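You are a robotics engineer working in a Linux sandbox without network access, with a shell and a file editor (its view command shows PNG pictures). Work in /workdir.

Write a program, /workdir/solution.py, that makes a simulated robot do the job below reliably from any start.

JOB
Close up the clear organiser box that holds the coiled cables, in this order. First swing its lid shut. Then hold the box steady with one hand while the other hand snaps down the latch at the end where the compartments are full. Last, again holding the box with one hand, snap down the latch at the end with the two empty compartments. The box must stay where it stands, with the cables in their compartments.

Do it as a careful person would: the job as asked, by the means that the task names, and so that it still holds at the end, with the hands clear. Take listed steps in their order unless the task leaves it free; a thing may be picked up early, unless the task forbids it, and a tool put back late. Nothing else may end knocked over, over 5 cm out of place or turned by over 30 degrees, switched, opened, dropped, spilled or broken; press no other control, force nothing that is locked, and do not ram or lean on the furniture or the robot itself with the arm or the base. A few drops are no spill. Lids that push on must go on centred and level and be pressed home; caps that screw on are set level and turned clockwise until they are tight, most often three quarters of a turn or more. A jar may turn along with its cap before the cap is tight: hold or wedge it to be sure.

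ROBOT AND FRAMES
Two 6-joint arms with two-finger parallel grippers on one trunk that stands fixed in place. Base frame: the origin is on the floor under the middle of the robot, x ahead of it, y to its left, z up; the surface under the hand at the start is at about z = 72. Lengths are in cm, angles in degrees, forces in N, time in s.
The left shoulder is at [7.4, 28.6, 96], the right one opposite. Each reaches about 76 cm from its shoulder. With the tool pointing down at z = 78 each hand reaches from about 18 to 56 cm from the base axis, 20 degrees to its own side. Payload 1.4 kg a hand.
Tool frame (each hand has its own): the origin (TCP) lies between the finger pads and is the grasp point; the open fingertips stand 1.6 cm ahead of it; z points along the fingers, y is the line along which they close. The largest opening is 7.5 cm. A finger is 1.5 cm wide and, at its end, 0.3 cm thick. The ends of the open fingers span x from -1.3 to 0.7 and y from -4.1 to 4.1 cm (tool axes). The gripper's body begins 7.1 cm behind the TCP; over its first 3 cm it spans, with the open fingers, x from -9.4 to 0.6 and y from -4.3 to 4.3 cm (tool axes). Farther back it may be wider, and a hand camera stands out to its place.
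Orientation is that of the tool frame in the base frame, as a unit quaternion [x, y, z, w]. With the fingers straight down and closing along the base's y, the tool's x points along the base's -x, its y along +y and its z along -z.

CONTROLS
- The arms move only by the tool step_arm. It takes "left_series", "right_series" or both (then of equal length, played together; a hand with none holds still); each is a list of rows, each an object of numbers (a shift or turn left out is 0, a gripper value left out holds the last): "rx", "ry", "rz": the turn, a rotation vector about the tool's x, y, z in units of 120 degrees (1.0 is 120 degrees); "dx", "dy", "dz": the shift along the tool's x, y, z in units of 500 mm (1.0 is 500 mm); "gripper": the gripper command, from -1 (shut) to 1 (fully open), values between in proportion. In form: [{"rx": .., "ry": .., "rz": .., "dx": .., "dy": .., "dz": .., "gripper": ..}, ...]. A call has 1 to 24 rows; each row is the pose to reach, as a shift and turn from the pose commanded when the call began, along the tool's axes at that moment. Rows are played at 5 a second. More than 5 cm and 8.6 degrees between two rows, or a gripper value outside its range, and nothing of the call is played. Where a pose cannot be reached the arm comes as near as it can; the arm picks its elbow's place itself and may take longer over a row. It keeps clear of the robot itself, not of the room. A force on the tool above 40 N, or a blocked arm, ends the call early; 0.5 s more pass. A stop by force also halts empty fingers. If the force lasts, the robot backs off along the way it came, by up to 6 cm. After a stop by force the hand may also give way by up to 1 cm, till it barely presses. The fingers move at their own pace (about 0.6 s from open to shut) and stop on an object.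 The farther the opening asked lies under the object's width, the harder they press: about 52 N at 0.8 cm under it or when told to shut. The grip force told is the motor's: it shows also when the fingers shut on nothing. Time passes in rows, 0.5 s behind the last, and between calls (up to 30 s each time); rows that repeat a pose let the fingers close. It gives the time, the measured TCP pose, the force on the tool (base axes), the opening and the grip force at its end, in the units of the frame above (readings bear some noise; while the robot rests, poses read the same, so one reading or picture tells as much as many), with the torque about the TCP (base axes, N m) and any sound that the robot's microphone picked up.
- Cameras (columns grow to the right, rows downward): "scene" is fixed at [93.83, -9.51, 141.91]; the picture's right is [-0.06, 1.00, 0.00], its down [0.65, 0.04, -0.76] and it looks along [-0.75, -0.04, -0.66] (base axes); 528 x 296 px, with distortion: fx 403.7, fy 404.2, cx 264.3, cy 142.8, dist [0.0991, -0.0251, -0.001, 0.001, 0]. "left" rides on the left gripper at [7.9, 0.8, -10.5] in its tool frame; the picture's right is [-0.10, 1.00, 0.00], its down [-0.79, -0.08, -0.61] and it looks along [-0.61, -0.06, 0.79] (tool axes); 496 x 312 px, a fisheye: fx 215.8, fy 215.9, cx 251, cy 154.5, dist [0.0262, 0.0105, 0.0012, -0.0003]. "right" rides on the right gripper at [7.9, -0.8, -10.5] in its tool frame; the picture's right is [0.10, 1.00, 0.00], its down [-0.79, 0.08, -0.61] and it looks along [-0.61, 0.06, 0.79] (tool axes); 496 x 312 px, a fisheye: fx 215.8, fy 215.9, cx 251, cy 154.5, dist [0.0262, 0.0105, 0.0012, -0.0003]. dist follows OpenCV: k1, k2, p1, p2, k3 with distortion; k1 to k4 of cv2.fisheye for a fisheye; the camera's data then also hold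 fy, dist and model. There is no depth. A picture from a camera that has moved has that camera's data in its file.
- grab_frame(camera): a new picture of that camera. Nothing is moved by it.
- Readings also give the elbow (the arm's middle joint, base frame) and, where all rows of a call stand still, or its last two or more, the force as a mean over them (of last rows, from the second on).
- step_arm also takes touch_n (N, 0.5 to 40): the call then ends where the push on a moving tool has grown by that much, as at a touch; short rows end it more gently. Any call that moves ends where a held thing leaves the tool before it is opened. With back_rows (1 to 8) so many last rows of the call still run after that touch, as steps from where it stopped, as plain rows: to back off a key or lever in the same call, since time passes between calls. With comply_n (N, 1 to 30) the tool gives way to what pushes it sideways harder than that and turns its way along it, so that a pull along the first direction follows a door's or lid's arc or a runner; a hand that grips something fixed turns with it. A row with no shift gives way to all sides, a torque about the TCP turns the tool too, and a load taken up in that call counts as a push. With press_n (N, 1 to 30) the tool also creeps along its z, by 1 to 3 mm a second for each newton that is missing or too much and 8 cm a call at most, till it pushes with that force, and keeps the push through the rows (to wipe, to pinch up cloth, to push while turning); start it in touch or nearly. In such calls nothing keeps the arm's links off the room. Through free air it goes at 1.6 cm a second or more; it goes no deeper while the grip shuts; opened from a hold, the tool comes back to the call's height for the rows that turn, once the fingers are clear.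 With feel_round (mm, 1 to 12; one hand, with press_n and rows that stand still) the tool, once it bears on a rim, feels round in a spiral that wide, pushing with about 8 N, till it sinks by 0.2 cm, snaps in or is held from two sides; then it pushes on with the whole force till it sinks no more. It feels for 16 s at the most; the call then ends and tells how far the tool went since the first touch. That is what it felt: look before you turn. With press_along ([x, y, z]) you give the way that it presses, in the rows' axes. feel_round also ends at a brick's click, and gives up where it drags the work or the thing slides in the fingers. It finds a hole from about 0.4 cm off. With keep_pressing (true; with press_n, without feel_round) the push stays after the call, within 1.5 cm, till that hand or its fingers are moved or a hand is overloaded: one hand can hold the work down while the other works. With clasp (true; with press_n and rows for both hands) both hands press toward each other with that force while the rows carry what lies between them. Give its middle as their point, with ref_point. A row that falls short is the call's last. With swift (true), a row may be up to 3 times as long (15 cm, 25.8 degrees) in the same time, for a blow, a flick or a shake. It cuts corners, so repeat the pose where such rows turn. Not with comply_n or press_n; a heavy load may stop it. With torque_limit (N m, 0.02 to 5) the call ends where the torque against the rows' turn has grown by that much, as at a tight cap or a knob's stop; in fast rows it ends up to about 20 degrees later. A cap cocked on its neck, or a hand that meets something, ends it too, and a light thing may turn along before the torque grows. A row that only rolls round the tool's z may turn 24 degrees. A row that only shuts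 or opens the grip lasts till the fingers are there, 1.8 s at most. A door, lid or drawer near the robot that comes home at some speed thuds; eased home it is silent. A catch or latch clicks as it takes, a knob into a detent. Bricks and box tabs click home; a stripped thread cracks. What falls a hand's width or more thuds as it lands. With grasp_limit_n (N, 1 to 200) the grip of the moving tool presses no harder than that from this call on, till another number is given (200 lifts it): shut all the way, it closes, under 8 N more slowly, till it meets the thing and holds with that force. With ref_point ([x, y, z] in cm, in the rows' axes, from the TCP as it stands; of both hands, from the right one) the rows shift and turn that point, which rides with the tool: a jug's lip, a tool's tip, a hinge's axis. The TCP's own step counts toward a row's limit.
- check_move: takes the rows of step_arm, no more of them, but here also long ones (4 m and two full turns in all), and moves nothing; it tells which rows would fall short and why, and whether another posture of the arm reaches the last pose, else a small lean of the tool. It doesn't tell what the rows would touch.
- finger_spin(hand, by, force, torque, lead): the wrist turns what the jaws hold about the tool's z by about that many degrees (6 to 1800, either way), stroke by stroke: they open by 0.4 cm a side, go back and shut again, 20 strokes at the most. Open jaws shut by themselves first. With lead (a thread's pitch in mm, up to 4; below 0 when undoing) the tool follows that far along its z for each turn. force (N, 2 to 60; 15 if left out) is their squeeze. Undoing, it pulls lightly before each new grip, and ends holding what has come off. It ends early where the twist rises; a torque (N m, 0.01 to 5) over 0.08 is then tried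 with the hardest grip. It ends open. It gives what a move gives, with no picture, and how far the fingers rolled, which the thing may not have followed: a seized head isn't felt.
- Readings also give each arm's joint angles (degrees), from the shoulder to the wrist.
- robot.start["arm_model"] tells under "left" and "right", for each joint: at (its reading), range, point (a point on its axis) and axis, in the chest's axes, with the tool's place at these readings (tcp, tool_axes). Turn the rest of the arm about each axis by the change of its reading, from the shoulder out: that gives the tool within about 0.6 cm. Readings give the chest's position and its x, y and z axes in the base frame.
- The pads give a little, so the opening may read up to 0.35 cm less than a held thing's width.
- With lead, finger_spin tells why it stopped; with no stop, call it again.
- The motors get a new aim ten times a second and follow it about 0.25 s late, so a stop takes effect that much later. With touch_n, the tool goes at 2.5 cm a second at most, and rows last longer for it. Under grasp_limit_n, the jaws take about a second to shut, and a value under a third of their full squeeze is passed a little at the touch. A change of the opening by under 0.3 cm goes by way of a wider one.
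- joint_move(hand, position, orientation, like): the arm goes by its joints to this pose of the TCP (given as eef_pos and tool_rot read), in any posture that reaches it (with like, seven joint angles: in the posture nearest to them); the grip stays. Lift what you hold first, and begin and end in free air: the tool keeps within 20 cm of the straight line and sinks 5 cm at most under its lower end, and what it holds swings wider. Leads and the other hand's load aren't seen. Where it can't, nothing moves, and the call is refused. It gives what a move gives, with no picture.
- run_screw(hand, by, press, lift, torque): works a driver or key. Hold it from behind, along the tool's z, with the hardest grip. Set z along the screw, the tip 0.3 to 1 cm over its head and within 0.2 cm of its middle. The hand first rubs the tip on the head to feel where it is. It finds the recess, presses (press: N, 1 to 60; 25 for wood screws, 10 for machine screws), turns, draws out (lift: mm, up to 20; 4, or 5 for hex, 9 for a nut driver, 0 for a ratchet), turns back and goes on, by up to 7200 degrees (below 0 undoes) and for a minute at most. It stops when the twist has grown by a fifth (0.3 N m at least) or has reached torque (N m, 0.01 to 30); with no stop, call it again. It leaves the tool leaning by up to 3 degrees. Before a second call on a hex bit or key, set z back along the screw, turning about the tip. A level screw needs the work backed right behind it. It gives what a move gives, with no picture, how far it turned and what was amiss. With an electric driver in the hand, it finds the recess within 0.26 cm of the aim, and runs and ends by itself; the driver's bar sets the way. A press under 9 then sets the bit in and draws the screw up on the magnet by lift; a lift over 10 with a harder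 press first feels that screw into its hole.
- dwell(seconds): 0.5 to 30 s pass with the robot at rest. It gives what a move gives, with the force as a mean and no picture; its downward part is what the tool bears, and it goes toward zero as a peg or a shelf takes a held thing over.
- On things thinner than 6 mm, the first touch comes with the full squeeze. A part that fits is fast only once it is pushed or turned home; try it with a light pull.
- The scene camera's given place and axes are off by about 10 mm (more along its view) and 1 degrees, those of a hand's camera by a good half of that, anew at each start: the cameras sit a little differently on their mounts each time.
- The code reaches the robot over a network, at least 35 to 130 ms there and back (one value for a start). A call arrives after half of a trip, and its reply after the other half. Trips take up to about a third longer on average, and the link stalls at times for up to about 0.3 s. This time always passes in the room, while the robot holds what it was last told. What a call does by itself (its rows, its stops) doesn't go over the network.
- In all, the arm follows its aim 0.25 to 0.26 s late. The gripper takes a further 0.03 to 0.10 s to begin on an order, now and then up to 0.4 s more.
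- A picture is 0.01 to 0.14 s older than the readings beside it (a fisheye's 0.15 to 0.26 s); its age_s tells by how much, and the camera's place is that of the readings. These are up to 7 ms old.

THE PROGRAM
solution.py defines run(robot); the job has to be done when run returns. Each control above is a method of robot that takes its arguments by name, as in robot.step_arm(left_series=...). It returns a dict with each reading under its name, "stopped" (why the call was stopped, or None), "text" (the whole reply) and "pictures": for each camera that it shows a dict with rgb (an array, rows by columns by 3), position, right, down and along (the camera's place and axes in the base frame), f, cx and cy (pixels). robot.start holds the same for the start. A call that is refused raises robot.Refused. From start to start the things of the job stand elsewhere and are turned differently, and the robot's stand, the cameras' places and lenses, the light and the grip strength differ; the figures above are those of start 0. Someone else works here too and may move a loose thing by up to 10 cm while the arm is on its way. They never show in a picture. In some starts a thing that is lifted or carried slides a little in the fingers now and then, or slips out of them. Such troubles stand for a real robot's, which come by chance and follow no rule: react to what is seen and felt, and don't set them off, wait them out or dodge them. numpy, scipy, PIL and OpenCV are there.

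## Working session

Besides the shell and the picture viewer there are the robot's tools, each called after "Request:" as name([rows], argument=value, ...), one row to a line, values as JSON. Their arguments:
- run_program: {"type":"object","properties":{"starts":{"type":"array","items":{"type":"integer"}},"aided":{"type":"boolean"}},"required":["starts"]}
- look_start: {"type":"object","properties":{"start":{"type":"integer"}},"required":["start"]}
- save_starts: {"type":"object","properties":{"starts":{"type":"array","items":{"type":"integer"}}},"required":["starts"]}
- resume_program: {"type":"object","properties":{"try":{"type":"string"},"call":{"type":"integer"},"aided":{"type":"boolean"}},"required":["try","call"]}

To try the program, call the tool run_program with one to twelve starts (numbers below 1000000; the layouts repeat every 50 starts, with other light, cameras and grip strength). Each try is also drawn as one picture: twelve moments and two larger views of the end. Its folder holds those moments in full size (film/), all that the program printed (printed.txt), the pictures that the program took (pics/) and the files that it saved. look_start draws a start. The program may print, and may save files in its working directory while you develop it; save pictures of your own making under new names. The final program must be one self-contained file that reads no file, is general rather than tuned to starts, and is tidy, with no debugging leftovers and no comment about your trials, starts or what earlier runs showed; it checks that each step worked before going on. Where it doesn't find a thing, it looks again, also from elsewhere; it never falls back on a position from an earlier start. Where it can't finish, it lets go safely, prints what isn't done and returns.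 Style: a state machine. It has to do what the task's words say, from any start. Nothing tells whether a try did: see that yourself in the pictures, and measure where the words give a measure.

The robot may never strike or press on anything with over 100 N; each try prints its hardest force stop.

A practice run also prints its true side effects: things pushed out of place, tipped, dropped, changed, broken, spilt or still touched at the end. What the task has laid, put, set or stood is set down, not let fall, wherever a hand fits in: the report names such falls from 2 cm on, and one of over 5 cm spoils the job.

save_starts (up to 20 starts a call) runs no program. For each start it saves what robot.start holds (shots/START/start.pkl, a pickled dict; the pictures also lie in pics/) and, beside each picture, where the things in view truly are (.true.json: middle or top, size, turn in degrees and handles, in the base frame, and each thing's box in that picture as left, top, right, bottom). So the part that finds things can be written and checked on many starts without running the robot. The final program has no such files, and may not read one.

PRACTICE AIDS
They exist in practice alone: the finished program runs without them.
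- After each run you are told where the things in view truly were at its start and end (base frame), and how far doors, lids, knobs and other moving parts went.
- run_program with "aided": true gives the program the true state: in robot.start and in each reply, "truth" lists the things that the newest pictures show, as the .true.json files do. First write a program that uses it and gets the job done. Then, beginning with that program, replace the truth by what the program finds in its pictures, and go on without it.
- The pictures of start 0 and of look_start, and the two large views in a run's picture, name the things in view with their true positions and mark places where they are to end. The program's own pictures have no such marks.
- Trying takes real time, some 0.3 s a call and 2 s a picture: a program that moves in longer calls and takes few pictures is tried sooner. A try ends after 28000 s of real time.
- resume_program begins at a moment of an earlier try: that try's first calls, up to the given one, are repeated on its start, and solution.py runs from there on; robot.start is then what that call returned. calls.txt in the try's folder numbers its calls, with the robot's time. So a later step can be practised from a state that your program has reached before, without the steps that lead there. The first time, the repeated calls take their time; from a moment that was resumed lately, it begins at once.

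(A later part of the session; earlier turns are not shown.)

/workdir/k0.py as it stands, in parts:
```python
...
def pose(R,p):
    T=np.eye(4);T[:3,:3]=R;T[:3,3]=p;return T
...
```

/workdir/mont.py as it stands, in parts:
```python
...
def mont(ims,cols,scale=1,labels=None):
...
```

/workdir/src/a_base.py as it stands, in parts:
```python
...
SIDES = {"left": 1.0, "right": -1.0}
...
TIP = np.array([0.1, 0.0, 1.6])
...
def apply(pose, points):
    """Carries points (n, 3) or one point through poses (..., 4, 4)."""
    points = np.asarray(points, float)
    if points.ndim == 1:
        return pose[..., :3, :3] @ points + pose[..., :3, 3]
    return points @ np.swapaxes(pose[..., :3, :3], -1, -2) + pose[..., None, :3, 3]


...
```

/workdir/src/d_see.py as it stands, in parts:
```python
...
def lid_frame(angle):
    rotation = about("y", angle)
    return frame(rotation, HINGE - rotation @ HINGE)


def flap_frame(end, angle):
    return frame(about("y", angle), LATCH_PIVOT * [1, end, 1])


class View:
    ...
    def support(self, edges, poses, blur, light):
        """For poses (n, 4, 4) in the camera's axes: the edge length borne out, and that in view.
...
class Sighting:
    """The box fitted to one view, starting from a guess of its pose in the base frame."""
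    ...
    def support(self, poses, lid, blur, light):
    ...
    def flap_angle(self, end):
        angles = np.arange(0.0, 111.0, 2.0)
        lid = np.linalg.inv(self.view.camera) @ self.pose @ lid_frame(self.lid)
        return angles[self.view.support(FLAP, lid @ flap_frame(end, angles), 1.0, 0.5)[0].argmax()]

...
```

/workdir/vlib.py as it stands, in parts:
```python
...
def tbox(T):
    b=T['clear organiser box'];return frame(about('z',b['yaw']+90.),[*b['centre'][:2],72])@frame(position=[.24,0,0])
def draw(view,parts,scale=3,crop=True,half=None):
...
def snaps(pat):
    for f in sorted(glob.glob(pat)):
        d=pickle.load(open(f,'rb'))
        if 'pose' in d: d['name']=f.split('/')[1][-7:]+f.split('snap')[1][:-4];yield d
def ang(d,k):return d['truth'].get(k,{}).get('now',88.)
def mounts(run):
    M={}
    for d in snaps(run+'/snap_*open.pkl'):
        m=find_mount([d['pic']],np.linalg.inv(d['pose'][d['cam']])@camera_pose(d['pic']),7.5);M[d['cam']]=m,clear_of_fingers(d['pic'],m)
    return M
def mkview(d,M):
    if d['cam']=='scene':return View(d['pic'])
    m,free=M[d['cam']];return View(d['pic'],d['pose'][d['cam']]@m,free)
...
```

View /workdir/start0/pics/000_scene.png

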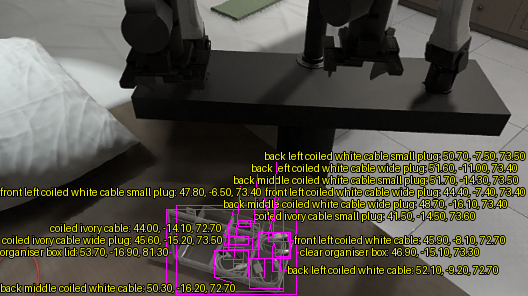

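```bash
cd /workdir; ls runs | tail -30; ls runs/012_start0; cat runs/012_start0/printed.txt | cut -c1-200 | head -120; cat show.py zoom.py mont.py; cat shots/0/pics/000_scene.true.json | head -c 2500
```

```text
003_start0
004_start0
005_start0
006_start0
007_start4
008_start4
009_start4
010_start1
010_start12
011_start14
011_start3
012_start0
012_start15
012_start19
012_start32
012_start52
012_start7
013_start1
014_start1
calls.txt
film
film.png
pics
printed.txt
snap_000_left_open.pkl
snap_001_left_survey.pkl
snap_002_right_open.pkl
snap_003_right_survey.pkl
snap_004_scene_survey.pkl
snap_005_right_hook.pkl
snap_006_right_pulled.pkl
snap_007_scene_shut.pkl
snap_008_left_shut.pkl
snap_009_right_shut.pkl
snap_010_left_approach.pkl
snap_011_left_hover.pkl
snap_012_left_down.pkl
snap_013_left_push.pkl
snap_014_left_after.pkl
snap_015_left_check.pkl
snap_016_right_approach.pkl
snap_017_right_hover.pkl
snap_018_right_down.pkl
solution.py
park [ 33.14  23.97 100.01] [ 0.35  0.34 -0.33 -0.01  0.6   0.3 ]
park [ 33.16 -24.14 100.1 ] [-0.19  0.48 -0.69  0.37  0.28  0.17]
survey [86.3, None, None] [ 46.9 -15.1] -15.0
hook [86.3, None, 88.0] [ 46.9 -15.1] -15.0 [11.05 -0.07 19.43] F [ 0.51 -1.52  2.8 ]
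[0.12 0.03 0.04]
down [86.3, None, 88.0] [ 46.9 -15.1] -15.0 [10.89 -0.06 13.36] F [ 0.03 -0.51  1.6 ]
    step_arm right 19.7 None ['heard: thud']
pulled [-0.0, None, 88.0] [ 46.9 -15.1] -15.0 [ 3.93 -0.02 13.23] F [ 3.75  3.39 -3.3 ]
[ 0.03  0.1  -0.04]
over [-0.0, 88.0, 88.0] [ 46.9 -15.1] -15.0 [3.2  1.39 4.99] F [-3.71 -1.61  2.4 ]
on [-0.0, 88.0, 88.0] [ 47.  -15.1] -15.0 [2.99 1.4  3.95] F [-0.46 -1.37  6.6 ]
6 [-0.0, 88.0, 88.0] [ 47.  -15.1] -15.0 [3.02 1.32 3.85] F [-0.35 -0.61  8.6 ]
held [-0.0, 88.0, 88.0] [ 47.  -15.1] -15.0 [3.02 1.18 3.64] F [ 0.86 -0.49 16.5 ]
[ 0.03 -0.03  0.01]
hover [-0.0, 88.0, 88.0] [ 47.  -15.1] -15.0 [-7.49  5.57  4.79] F [ 1.28 -1.31 -0.5 ]
stroke [-0.0, 72.3, 88.0] [ 47.  -15.1] -15.0 [-7.61  5.57  3.28] F [-2.83  2.45  2.1 ]
stroke [-0.0, 31.1, 88.0] [ 47.1 -15.1] -15.0 [-7.51  5.57  2.33] F [-2.53  1.7   3.3 ]
    step_arm left 42.7 None ['heard: click']
stroke [-0.0, 16.0, 88.0] [ 47.1 -15.1] -15.0 [-7.48  5.46  1.24] F [-1.97  1.96  2.7 ]
push1.5 [-0.0, 16.0, 88.0] [ 47.1 -15.1] -15.0 [-7.13  5.44  1.44] F [-2.25 -0.09  0.9 ]
      ex [ 2.65 -0.98 -1.37] [ -0.72  -0.49 -13.52] [ 0.01 -0.11 -0.21]
push3.0 [-0.0, 15.9, 88.0] [ 47.1 -15.1] -15.0 [-7.09  5.45  1.48] F [-2.74 -0.22 -0.6 ]
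      ex [ 3.81 -1.42 -1.13] [ -0.69  -0.48 -13.54] [ 0.01 -0.1  -0.2 ]
push4.5 [-0.0, 15.6, 88.0] [ 47.1 -15. ] -15.0 [-7.05  5.35  1.51] F [-2.91  1.19 -0.9 ]
      ex [ 5.09 -1.88 -0.8 ] [ -2.25  -0.39 -13.17] [-0.04  0.04 -0.2 ]
push6.0 [-0.0, 14.9, 88.0] [ 47.1 -15. ] -15.0 [-7.    5.37  1.51] F [-5.1   1.64 -0.8 ]
      ex [ 5.71 -2.11  0.06] [ -3.43   0.2  -13.2 ] [-0.09  0.11 -0.2 ]
push7.5 [-0.0, 14.7, 88.0] [ 47.1 -15. ] -15.0 [-6.95  5.38  1.53] F [-4.47  2.01 -0.6 ]
      ex [ 6.08 -2.19  0.68] [ -5.22   0.16 -12.81] [-0.08  0.2  -0.19]
push9.0 [-0.0, 14.5, 88.0] [ 47.1 -15. ] -15.0 [-6.93  5.39  1.55] F [-4.77  1.21 -1.7 ]
      ex [ 8.21 -3.08  0.16] [ -6.32   0.87 -12.82] [-0.12  0.24 -0.21]
push10.5 [-0.0, 14.1, 88.0] [ 47.1 -15. ] -15.0 [-6.89  5.41  1.57] F [-5.56  1.82 -2.3 ]
      ex [ 9.88 -3.8   0.21] [ -7.43   1.46 -13.07] [-0.23  0.28 -0.24]
push12.0 [-0.0, 13.2, 88.0] [ 47.2 -15. ] -15.0 [-6.92  5.45  1.6 ] F [-7.31  3.32 -3.1 ]
      ex [11.51 -4.58  0.43] [ -8.45   2.05 -13.4 ] [-0.28  0.39 -0.26]
    step_arm left 52.0 None ['heard: click']
push13.5 [-0.0, -0.0, 88.0] [ 47.2 -14.4] -15.0 [-6.48  5.26  1.67] F [-5.29  3.14 -3.7 ]
      ex [11.69 -5.2   1.66] [-10.38   0.9  -12.32] [-0.29  0.94 -0.23]
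back [-0.0, 0.0, 87.9] [ 47.2 -14.4] -15.0 [-9.09  5.01  5.16] F [ 0.65 -1.27 -2.  ]
free [-0.0, 0.0, 87.9] [ 47.2 -14.4] -15.0 [ 3.05  1.01 10.05] F [ 2.4   1.47 -3.4 ]
camera [-11.25  16.13  14.95]
[-0.01 -0.04 -0.  ]
over [-0.0, 0.0, 87.9] [ 47.2 -14.4] -15.0 [ 3.2  -1.46  4.95] F [-0.9  -0.14  1.2 ]
on [-0.0, 0.0, 87.9] [ 47.3 -14.5] -15.0 [ 3.4  -1.67  4.2 ] F [-0.84  0.81  2.9 ]
6 [-0.0, 0.0, 87.9] [ 47.5 -14.7] -15.0 [ 3.28 -1.58  4.01] F [-7.04  3.08  7.6 ]
held [-0.0, 0.0, 87.9] [ 48.  -15.2] -15.0 [ 3.18 -1.6   3.76] F [-6.92  4.57 16.1 ]
[ 0.02 -0.02  0.01]
hover [-0.0, 0.0, 87.9] [ 48.  -15.3] -15.0 [-7.5  -5.44  4.79] F [-0.42 -0.73  3.  ]
stroke [-0.0, 0.0, 63.3] [ 48.  -15.3] -15.0 [-7.72 -5.55  3.1 ] F [0.16 0.56 2.5 ]
    step_arm right 82.7 None ['heard: click']
stroke [-0.0, 0.0, 16.0] [ 48.  -15.3] -15.0 [-7.66 -5.59  2.08] F [-1.85 -1.22  2.1 ]
stroke [-0.0, 0.0, 16.0] [ 48.1 -15.3] -15.0 [-7.72 -5.54  1.06] F [-0.67 -1.73  2.3 ]
push1.5 [-0.0, 0.0, 15.6] [ 48.1 -15.3] -15.0 [-7.48 -5.54  1.17] F [-2.04  0.28 -0.5 ]
      ex [ 5.35  2.2  -5.19] [ -7.7    5.77 -10.04] [ 0.5  -0.59 -0.26]
push3.0 [-0.0, 0.0, 15.6] [ 48.1 -15.4] -15.0 [-7.38 -5.46  1.2 ] F [-2.75  0.61 -1.5 ]
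      ex [ 4.61  1.88 -2.  ] [-8.11  6.06 -9.77] [ 0.53 -0.62 -0.27]
    step_arm right 87.6 stopped in row 2 (left hand): the arm was blocked (hand on something outside); the commanded pose is now the measured one ['stops so far: 1', 'stopped in row 2 (left hand): the
Traceback (most recent call last):
  File "solution.py", line 430, in run
    sn.command('step_arm',**sn.rows([g1,g1]),**ho.rows([g2,g2]));st(f'push{f}',sn);print('      ex',sn.exerted()@box[:3,:3],ho.exerted()@box[:3,:3],ho.tip-rest)
    ~~~~~~~~~~^^^^^^^^^^^^^^^^^^^^^^^^^^^^^^^^^^^^^^^^^^^^^^^^^^
  File "solution.py", line 381, in command
    return oc(self,control,**kw)
  File "solution.py", line 204, in command
    raise Setback(f"the {self.side} arm was stopped: {reply['stopped']}")
<run_path>.Setback: the right arm was stopped: stopped in row 2 (left hand): the arm was blocked (hand on something outside); the commanded pose is now the measured one
import sys,glob,pickle
from mont import *
run=sys.argv[1];sel=sys.argv[2].split(',') if len(sys.argv)>2 and sys.argv[2]!='all' else None
cols=int(sys.argv[3]) if len(sys.argv)>3 else 3;sc=float(sys.argv[4]) if len(sys.argv)>4 else 1
fs=sorted(glob.glob(f'runs/{run}*/**/snap_*.pkl',recursive=True))
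if sel: fs=[f for f in fs if str(int(f.split('snap_')[1][:3])) in sel]
ims=[(255*(pickle.load(open(f,'rb'))['pic']['rgb'][:,:,::-1]/255.)**.75).astype(np.uint8) for f in fs]
cv2.imwrite('v/a.png',mont(ims,cols,sc,[f.split('/')[1][:3]+' '+f.split('snap_')[1][:-4] for f in fs]))
import sys,glob,pickle
from mont import *
# zoom.py run:idx:x:y ... (centre), half size, scale
ims=[];lab=[]
H=int(sys.argv[1]);sc=float(sys.argv[2]);cols=int(sys.argv[3])
for a in sys.argv[4:]:
    run,i,x,y=a.split(':');x=int(x);y=int(y)
    f=glob.glob(f'runs/{run}/snap_{int(i):03d}*.pkl')[0]
    im=pickle.load(open(f,'rb'))['pic']['rgb'][:,:,::-1]
    im=cv2.copyMakeBorder(im,H,H,H,H,0)[y:y+2*H,x:x+2*H].astype(float)
    im=(255*np.clip(im/np.percentile(im,99.5),0,1)**.9).astype(np.uint8)
    ims.append(im);lab.append(run[-7:]+f.split('snap')[1][:-4])
cv2.imwrite('v/a.png',mont(ims,cols,sc,lab))
import sys,cv2,numpy as np
def mont(ims,cols,scale=1,labels=None):
    ims=[cv2.resize(i,None,fx=scale,fy=scale,interpolation=cv2.INTER_CUBIC) for i in ims]
    h=max(i.shape[0] for i in ims);w=max(i.shape[1] for i in ims)
    rows=(len(ims)+cols-1)//cols
    o=np.zeros((rows*h,cols*w,3),np.uint8)
    for k,i in enumerate(ims):
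        y,x=k//cols*h,k%cols*w
        o[y:y+i.shape[0],x:x+i.shape[1]]=i
        if labels: cv2.putText(o,str(labels[k]),(x+4,y+16),0,.55,(0,255,255),1)
    return o
{"time_s": 0.0, "things": [{"name": "organiser box lid", "centre": [53.7, -16.9, 81.3], "handles": [[53.0, -16.7, 87.7]], "moves": "turns", "axis": [0.26, 0.97, 0.0], "pivot": [53.5, -16.9, 74.7], "now": 86.3, "shut_open": [0.0, 200.0], "box": [166, 209, 283, 291]}, {"name": "clear organiser box", "centre": [46.9, -15.1, 73.3], "size": [20.3, 13.2, 2.7], "yaw": -105.0, "tilt": 0, "foot_top_z": [72.0, 74.7], "box": [176, 205, 296, 294]}, {"name": "coiled ivory cable small plug", "centre": [41.5, -14.5, 73.6], "size": [1.1, 0.6, 2.8], "yaw": 160.0, "tilt": 86, "foot_top_z": [73.2, 74.0], "box": [238, 220, 250, 226]}, {"name": "coiled ivory cable wide plug", "centre": [45.6, -15.2, 73.5], "size": [1.5, 0.8, 3.8], "yaw": -172.0, "tilt": 89, "foot_top_z": [73.0, 73.9], "box": [229, 236, 248, 244]}, {"name": "coiled ivory cable", "centre": [44.0, -14.1, 72.7], "corners": [[47.0, -14.3, 73.0], [44.7, -11.3, 73.5], [41.1, -14.5, 72.7], [43.6, -17.4, 72.7]], "top_z": 73.8, "box": [228, 223, 259, 249]}, {"name": "back middle coiled white cable wide plug", "centre": [48.7, -16.1, 73.4], "size": [1.5, 0.8, 3.8], "yaw": 26.0, "tilt": 89, "foot_top_z": [72.9, 73.8], "box": [223, 247, 243, 259]}, {"name": "back middle coiled white cable", "centre": [50.3, -16.2, 72.7], "corners": [[51.4, -18.9, 73.6], [52.6, -14.5, 72.7], [48.9, -13.3, 72.5], [47.6, -17.3, 72.7]], "top_z": 73.8, "box": [214, 250, 248, 277]}, {"name": "front left coiled white cable wide plug", "centre": [44.4, -7.4, 73.4], "size": [1.5, 0.8, 3.8], "yaw": 17.0, "tilt": 88, "foot_top_z": [72.9, 73.9], "box": [268, 232, 288, 241]}, {"name": "back middle coiled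 white cable small plug", "centre": [51.7, -14.3, 73.5], "size": [1.1, 0.6, 2.8], "yaw": 29.0, "tilt": 82, "foot_top_z": [73.0, 74.0], "box": [233, 263, 248, 271]}, {"name": "front left coiled white cable", "centre": [45.9, -8.1, 72.7], "corners": [[47.4, -10.6, 73.5], [48.3, -6.5, 72.7], [44.5, -5.2, 72.5], [43.4, -9.5, 72.7]], "top_z": 73.6, "box": [258, 232, 290, 258]}, {"name": "back left coiled white cable wide plug", "centre": [51.6, -11.0, 73.4], "size": [1.5, 0.8, 3.8], "yaw": 113.0, "tilt": 88, "foot_top_z": [73.0, 73.9], "box": [251, 258, 264, 277]}, {"name": "front left coiled white cable small plug", "centre": [47.8, -6.5, 73.4], "size": [1.1, 0.6, 2.8], "yaw": 17.0, "tilt": 83, "foot_top_z": [72.9, 73.8], "box": [275, 249, 289, 256]}, {"name": "back left coiled white cable small plug", "centre": [50.7, -7.5, 73.5], "size": [1.1, 0.6, 2.8], 
```

```bash
cd /workdir; cat t10.py | head -60; cat > t11.py <<'EOF'
from vlib import *
CAUTION=2.
import multiprocessing as mp
def lidonly(S):
    P=np.linalg.inv(S.view.camera)@S.pose@lid_frame(S.lid)
    return S.view.support(LID,P[None],1.0,.5)[:,0]
def job(a):
    name,views,box,lid=a
    out=[]
    for L in (0.,86.,188.):
        row=[]
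        for v in views:
            S=Sighting(v,box,box[:3,3],2.,1.5,L,{});row.append([S.found,*lidonly(S)])
        out.append(row)
    o=np.array(out)
    return f"{name} lid {lid:.0f} | "+" | ".join(" ".join(f"{r[0]:.0f}/{r[1]:.0f}/{r[2]:.0f}" for r in row) for row in o)
jobs=[]
for run in sorted(glob.glob('runs/01[12]_*')):
    M=mounts(run)
    for tag in('survey','shut'):
        D={d['cam']:d for d in snaps(run+f'/snap_*_{tag}.pkl')}
        if len(D)<3: continue
        T=max(D.values(),key=lambda d:d['name'])['truth']
        jobs.append((run[-7:]+tag,[mkview(D[c],M) for c in('scene','left','right')],tbox(T),T['organiser box lid']['now']))
with mp.Pool(2) as p:
    for r in p.imap(job,jobs):print(r,flush=True)
EOF
export OMP_NUM_THREADS=1 OPENBLAS_NUM_THREADS=1; time python t11.py
```

```text
exec(open('vlib.py').read())
G=[]
for r in sorted(glob.glob('runs/01[12]*')):
    M=mounts(r);D=list(snaps(r+'/snap_*.pkl'))
    for side in SIDES:
        for kind,tags in(('hook',('hook','pulled')),('latch',('approach','hover','check'))):
            g=[(d,M) for d in D if d['tag'] in tags and d['cam']==side]
            if len(g)>1:G.append((kind,g))
for G0,l1,l2,b2,CAUTION,POW in eval(sys.argv[1]):
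    Sighting.WIDE=[(2000,0,8.,0.),(400,4,8.,0.),(300,8,4.,l1)];Sighting.FINE=[(250,18,2.,l2),(100,30,b2,l2)]
    out={'hook':[],'latch':[]}
    for kind,g in G:
        E=[]
        for d,M in g:
            tb=tbox(d['truth']);tip=apply(d['pose'][d['cam']],TIP);lid=ang(d,'organiser box lid');fl={1:ang(d,'left organiser box latch'),-1:ang(d,'right organiser box latch')}
            s=Sighting(mkview(d,M),tb,tip,3.,2.,min(LID_STATES,key=lambda l:abs(l-lid)),fl)
            E.append(np.r_[apply(np.linalg.inv(s.pose),tip)-apply(np.linalg.inv(tb),tip),np.degrees(rotation_vector(s.pose[:3,:3]@tb[:3,:3].T))])
        for e in E[1:]:out[kind].append([np.linalg.norm((e-E[0])[:3]),np.linalg.norm((e-E[0])[3:])])
    print(G0,l1,l2,b2,CAUTION,POW,*[f'{k} {np.mean(v,0)} {np.round(np.array(v)[:,0],1)}' for k,v in out.items()],flush=True)
start14survey lid 86 | 140/17/124 141/30/139 143/30/127 | 198/68/124 119/6/22 129/23/36 | 140/9/124 118/5/95 136/22/66
start14shut lid -0 | 153/38/124 144/42/146 146/37/127 | 111/-16/124 99/-9/20 110/-7/37 | 135/12/124 100/-2/104 135/20/68
_start3survey lid 86 | 145/29/148 113/11/89 126/13/114 | 190/67/148 118/16/37 141/20/57 | 133/9/29 119/13/74 121/0/105
_start3shut lid -0 | 156/33/148 121/25/91 140/31/119 | 165/38/148 103/-6/33 103/-16/59 | 132/7/29 121/12/67 129/12/113
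_start0survey lid 86 | 165/31/124 130/25/124 137/20/112 | 221/79/124 127/28/114 162/36/87 | 151/9/30 126/16/105 135/7/113
_start0shut lid -0 | 167/40/124 135/33/124 143/32/114 | 176/41/124 98/-4/101 105/-16/91 | 133/-2/29 127/16/116 138/18/120
start15survey lid 86 | 48/6/124 103/31/79 136/28/122 | 53/8/124 98/18/42 121/18/35 | 34/10/124 85/5/77 125/26/68
start15shut lid -0 | 59/16/124 97/33/80 138/37/124 | 44/-4/124 69/-5/42 103/-8/34 | 33/9/124 78/4/76 132/22/63
start19survey lid 86 | 136/30/124 65/9/50 72/15/64 | 179/75/124 66/2/7 72/21/72 | 124/13/124 72/6/40 64/8/114
start19shut lid 188 | 137/24/124 67/10/50 72/16/65 | 114/-6/124 61/-1/7 48/-3/68 | 178/60/124 81/17/40 116/54/107
start32survey lid 86 | 146/18/124 162/32/148 113/26/124 | 194/59/124 162/32/73 145/41/124 | 150/15/124 153/18/89 103/-0/98
start32shut lid -0 | 160/33/124 177/42/148 136/43/124 | 116/-19/124 125/-17/72 88/-16/81 | 140/7/124 208/67/100 104/5/99
start52survey lid 86 | 142/19/124 127/22/100 118/12/86 | 188/59/124 121/13/67 128/16/43 | 131/2/62 128/20/87 119/6/76
start52shut lid -0 | 146/30/124 128/27/100 114/21/85 | 155/34/124 105/-5/67 93/-6/42 | 119/-2/61 124/14/87 108/7/74
_start7survey lid 86 | 130/16/124 135/26/124 149/32/162 | 184/62/124 155/38/124 163/43/124 | 126/6/124 130/11/124 121/-2/122
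_start7shut lid -0 | 146/39/124 145/34/124 160/47/162 | 101/-18/124 103/-18/120 97/-19/124 | 123/9/124 140/19/124 109/5/124
real	1m20.339s
user	2m2.890s
sys	0m12.447s
```

```bash
cd /workdir; cat > t12.py <<'EOF'
from vlib import *
CAUTION=2.
ims=[];lab=[]
for run in sorted(glob.glob('runs/01[12]_*')):
    M=mounts(run)
    for d in snaps(run+'/snap_*.pkl'):
        if d['tag'] not in('approach','hover','down','after','check'):continue
        end=int(SIDES[d['cam']]);tb=tbox(d['truth']);tip=apply(d['pose'][d['cam']],TIP);lid=ang(d,'organiser box lid');fl={1:ang(d,'left organiser box latch'),-1:ang(d,'right organiser box latch')}
        if lid>5:continue
        S=Sighting(mkview(d,M),tb,tip,3.,2.,0.,{-end:fl[-end]})
        A=np.array([0,4,8,12,16,24,45,88.]);P=np.linalg.inv(S.view.camera)@S.pose
        sup=S.view.support(FLAP,P@flap_frame(end,A),1.,.5)
        print(d['name'][:26].ljust(26),'true %3.0f est %3.0f'%(fl[end],S.flap_angle(end)),'q %.2f'%S.quality,sup[0].round(),sup[1,0].round(),'cam',apply(np.linalg.inv(S.pose),S.view.camera[:3,3]).round())
        if d['tag'] in('after','check','down'):
            ims.append(draw(S.view,[(FLAP,P@flap_frame(end,fl[end]))],5,half=28));lab.append(d['name'][3:7]+d['tag']+' %.0f'%fl[end])
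cv2.imwrite('v/a.png',mont(ims,6,1,lab))
EOF
export OMP_NUM_THREADS=1 OPENBLAS_NUM_THREADS=1; time python t12.py
```

```text
start14_010_left_approach  true  88 est  80 q 0.45 [ 1. -2. -1. -0.  0.  0. -1. 10.] 17.0 cam [-6. 18. 16.]
start14_011_left_hover     true  88 est  82 q 0.44 [ 1. -2. -1. -1. -1. -1. -0.  5.] 17.0 cam [-6. 18. 13.]
start14_012_left_down      true  16 est  26 q 0.36 [ 1. -3. -2.  1.  3.  4.  1. -0.] 17.0 cam [-6. 18. 11.]
start14_014_left_after     true   0 est   0 q 0.39 [ 4.  4.  4.  1.  1.  1. -0. -1.] 17.0 cam [-9. 18. 13.]
start14_016_right_approach true  88 est  88 q 0.43 [ 1.  3.  3.  2.  0. -2.  2.  7.] 17.0 cam [-14. -15.  16.]
start14_017_right_hover    true  88 est  10 q 0.38 [ 0.  1.  3.  3.  3. -1.  1.  3.] 15.0 cam [-14. -15.  14.]
start14_018_right_down     true  16 est  18 q 0.34 [-2. -0.  1.  2.  4.  3.  1.  0.] 17.0 cam [-14. -15.  11.]
start14_020_right_after    true  16 est  22 q 0.36 [-2. -2. -0.  4.  6.  7. -1.  3.] 17.0 cam [-16. -15.  14.]
_start3_010_left_approach  true  88 est  78 q 0.45 [-0.  0.  0.  0.  1.  3. -1.  9.] 17.0 cam [-9. 16. 19.]
_start3_011_left_hover     true  88 est  86 q 0.42 [-1. -0. -1. -0.  1.  2. -1.  7.] 17.0 cam [-9. 15. 17.]
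_start3_012_left_down      true  16 est  20 q 0.39 [-1. -2. -2.  1.  4.  3.  1.  0.] 17.0 cam [-9. 16. 13.]
_start3_014_left_after     true  16 est  22 q 0.41 [-0. -1. -1.  1.  6.  8. -2.  2.] 17.0 cam [-11.  16.  16.]
_start0_010_left_approach  true  88 est  86 q 0.43 [ 1.  1. -1. -2. -1.  1. -3. 10.] 17.0 cam [-10.  16.  17.]
_start0_011_left_hover     true  88 est  86 q 0.39 [ 2.  2.  0. -2. -2.  1. -1.  7.] 17.0 cam [-10.  16.  14.]
_start0_012_left_down      true  16 est  78 q 0.31 [ 0. -1. -1.  0.  1.  1.  1.  2.] 17.0 cam [-10.  18.  11.]
_start0_014_left_after     true   0 est   4 q 0.41 [ 2.  4.  3.  1. -2. -2.  2.  2.] 17.0 cam [-12.  15.  15.]
_start0_015_left_check     true   0 est   6 q 0.44 [-2.  4.  4.  2.  1.  2.  0.  0.] 17.0 cam [-6. 15. 16.]
_start0_016_right_approach true  88 est  88 q 0.44 [ 1.  0. -0. -1. -1.  2. -2. 12.] 17.0 cam [ -8. -15.  18.]
_start0_017_right_hover    true  88 est  90 q 0.36 [ 2.  2. -0. -2. -1.  1. -2. 11.] 17.0 cam [ -9. -15.  15.]
_start0_018_right_down     true  16 est  20 q 0.34 [-0. -1. -1.  1.  3.  3.  1. -0.] 17.0 cam [ -8. -15.  11.]
start15_010_left_approach  true  88 est  84 q 0.37 [ 3.  2.  0. -2. -3.  0. -0.  9.] 17.0 cam [-11.  19.  13.]
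start15_011_left_hover     true  88 est  88 q 0.36 [ 3.  4.  4.  1. -2. -3. -0.  5.] 17.0 cam [-11.  19.  10.]
start15_012_left_down      true  16 est   4 q 0.29 [-0.  0. -0. -0. -0. -0. -0.  0.] 11.0 cam [-8. 18.  3.]
start32_010_left_approach  true  88 est  82 q 0.46 [ 0. -0. -1.  0.  2.  2. -2. 12.] 17.0 cam [-10.  13.  19.]
start52_010_left_approach  true  88 est 110 q 0.35 [-1.  1.  0.  0.  1.  1. -1.  5.] 17.0 cam [-6. 15. 20.]
_start7_010_left_approach  true  88 est  84 q 0.40 [ 1.  1. -0. -1.  0.  2. -1. 13.] 17.0 cam [-9. 17. 19.]
_start7_011_left_hover     true  88 est  90 q 0.37 [ 1.  0. -1. -1.  1.  2. -1. 12.] 17.0 cam [-10.  17.  16.]
_start7_012_left_down      true  87 est  88 q 0.36 [ 3.  2.  0. -2. -2.  1.  0.  8.] 17.0 cam [-10.  17.  12.]
_start7_014_left_after     true  87 est  94 q 0.33 [ 1.  0.  0.  0.  1.  1. -1. 11.] 17.0 cam [-6. 15. 18.]
_start7_015_left_check     true  87 est  86 q 0.45 [ 2. -1. -0. -0.  0.  1. -1. 12.] 17.0 cam [-6. 16. 18.]
_start7_016_right_approach true  88 est  80 q 0.43 [ 1. -0. -1.  0.  1.  2. -2. 10.] 17.0 cam [ -9. -15.  18.]
_start7_017_right_hover    true  88 est  82 q 0.36 [ 1.  1. -1. -3. -1.  1. -2.  8.] 17.0 cam [ -9. -16.  15.]
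_start7_018_right_down     true  16 est  18 q 0.32 [ 1. -1. -2.  1.  6.  3.  1. -0.] 17.0 cam [ -9. -15.  11.]
_start7_020_right_after    true   0 est   2 q 0.38 [ 3.  4.  2. -1. -2. -1.  2.  2.] 17.0 cam [-12. -14.  15.]
_start7_021_right_check    true   0 est   6 q 0.43 [-2.  4.  4.  2.  1.  1.  0.  0.] 17.0 cam [ -6. -14.  17.]
real	1m22.510s
user	0m39.865s
sys	0m13.567s
```

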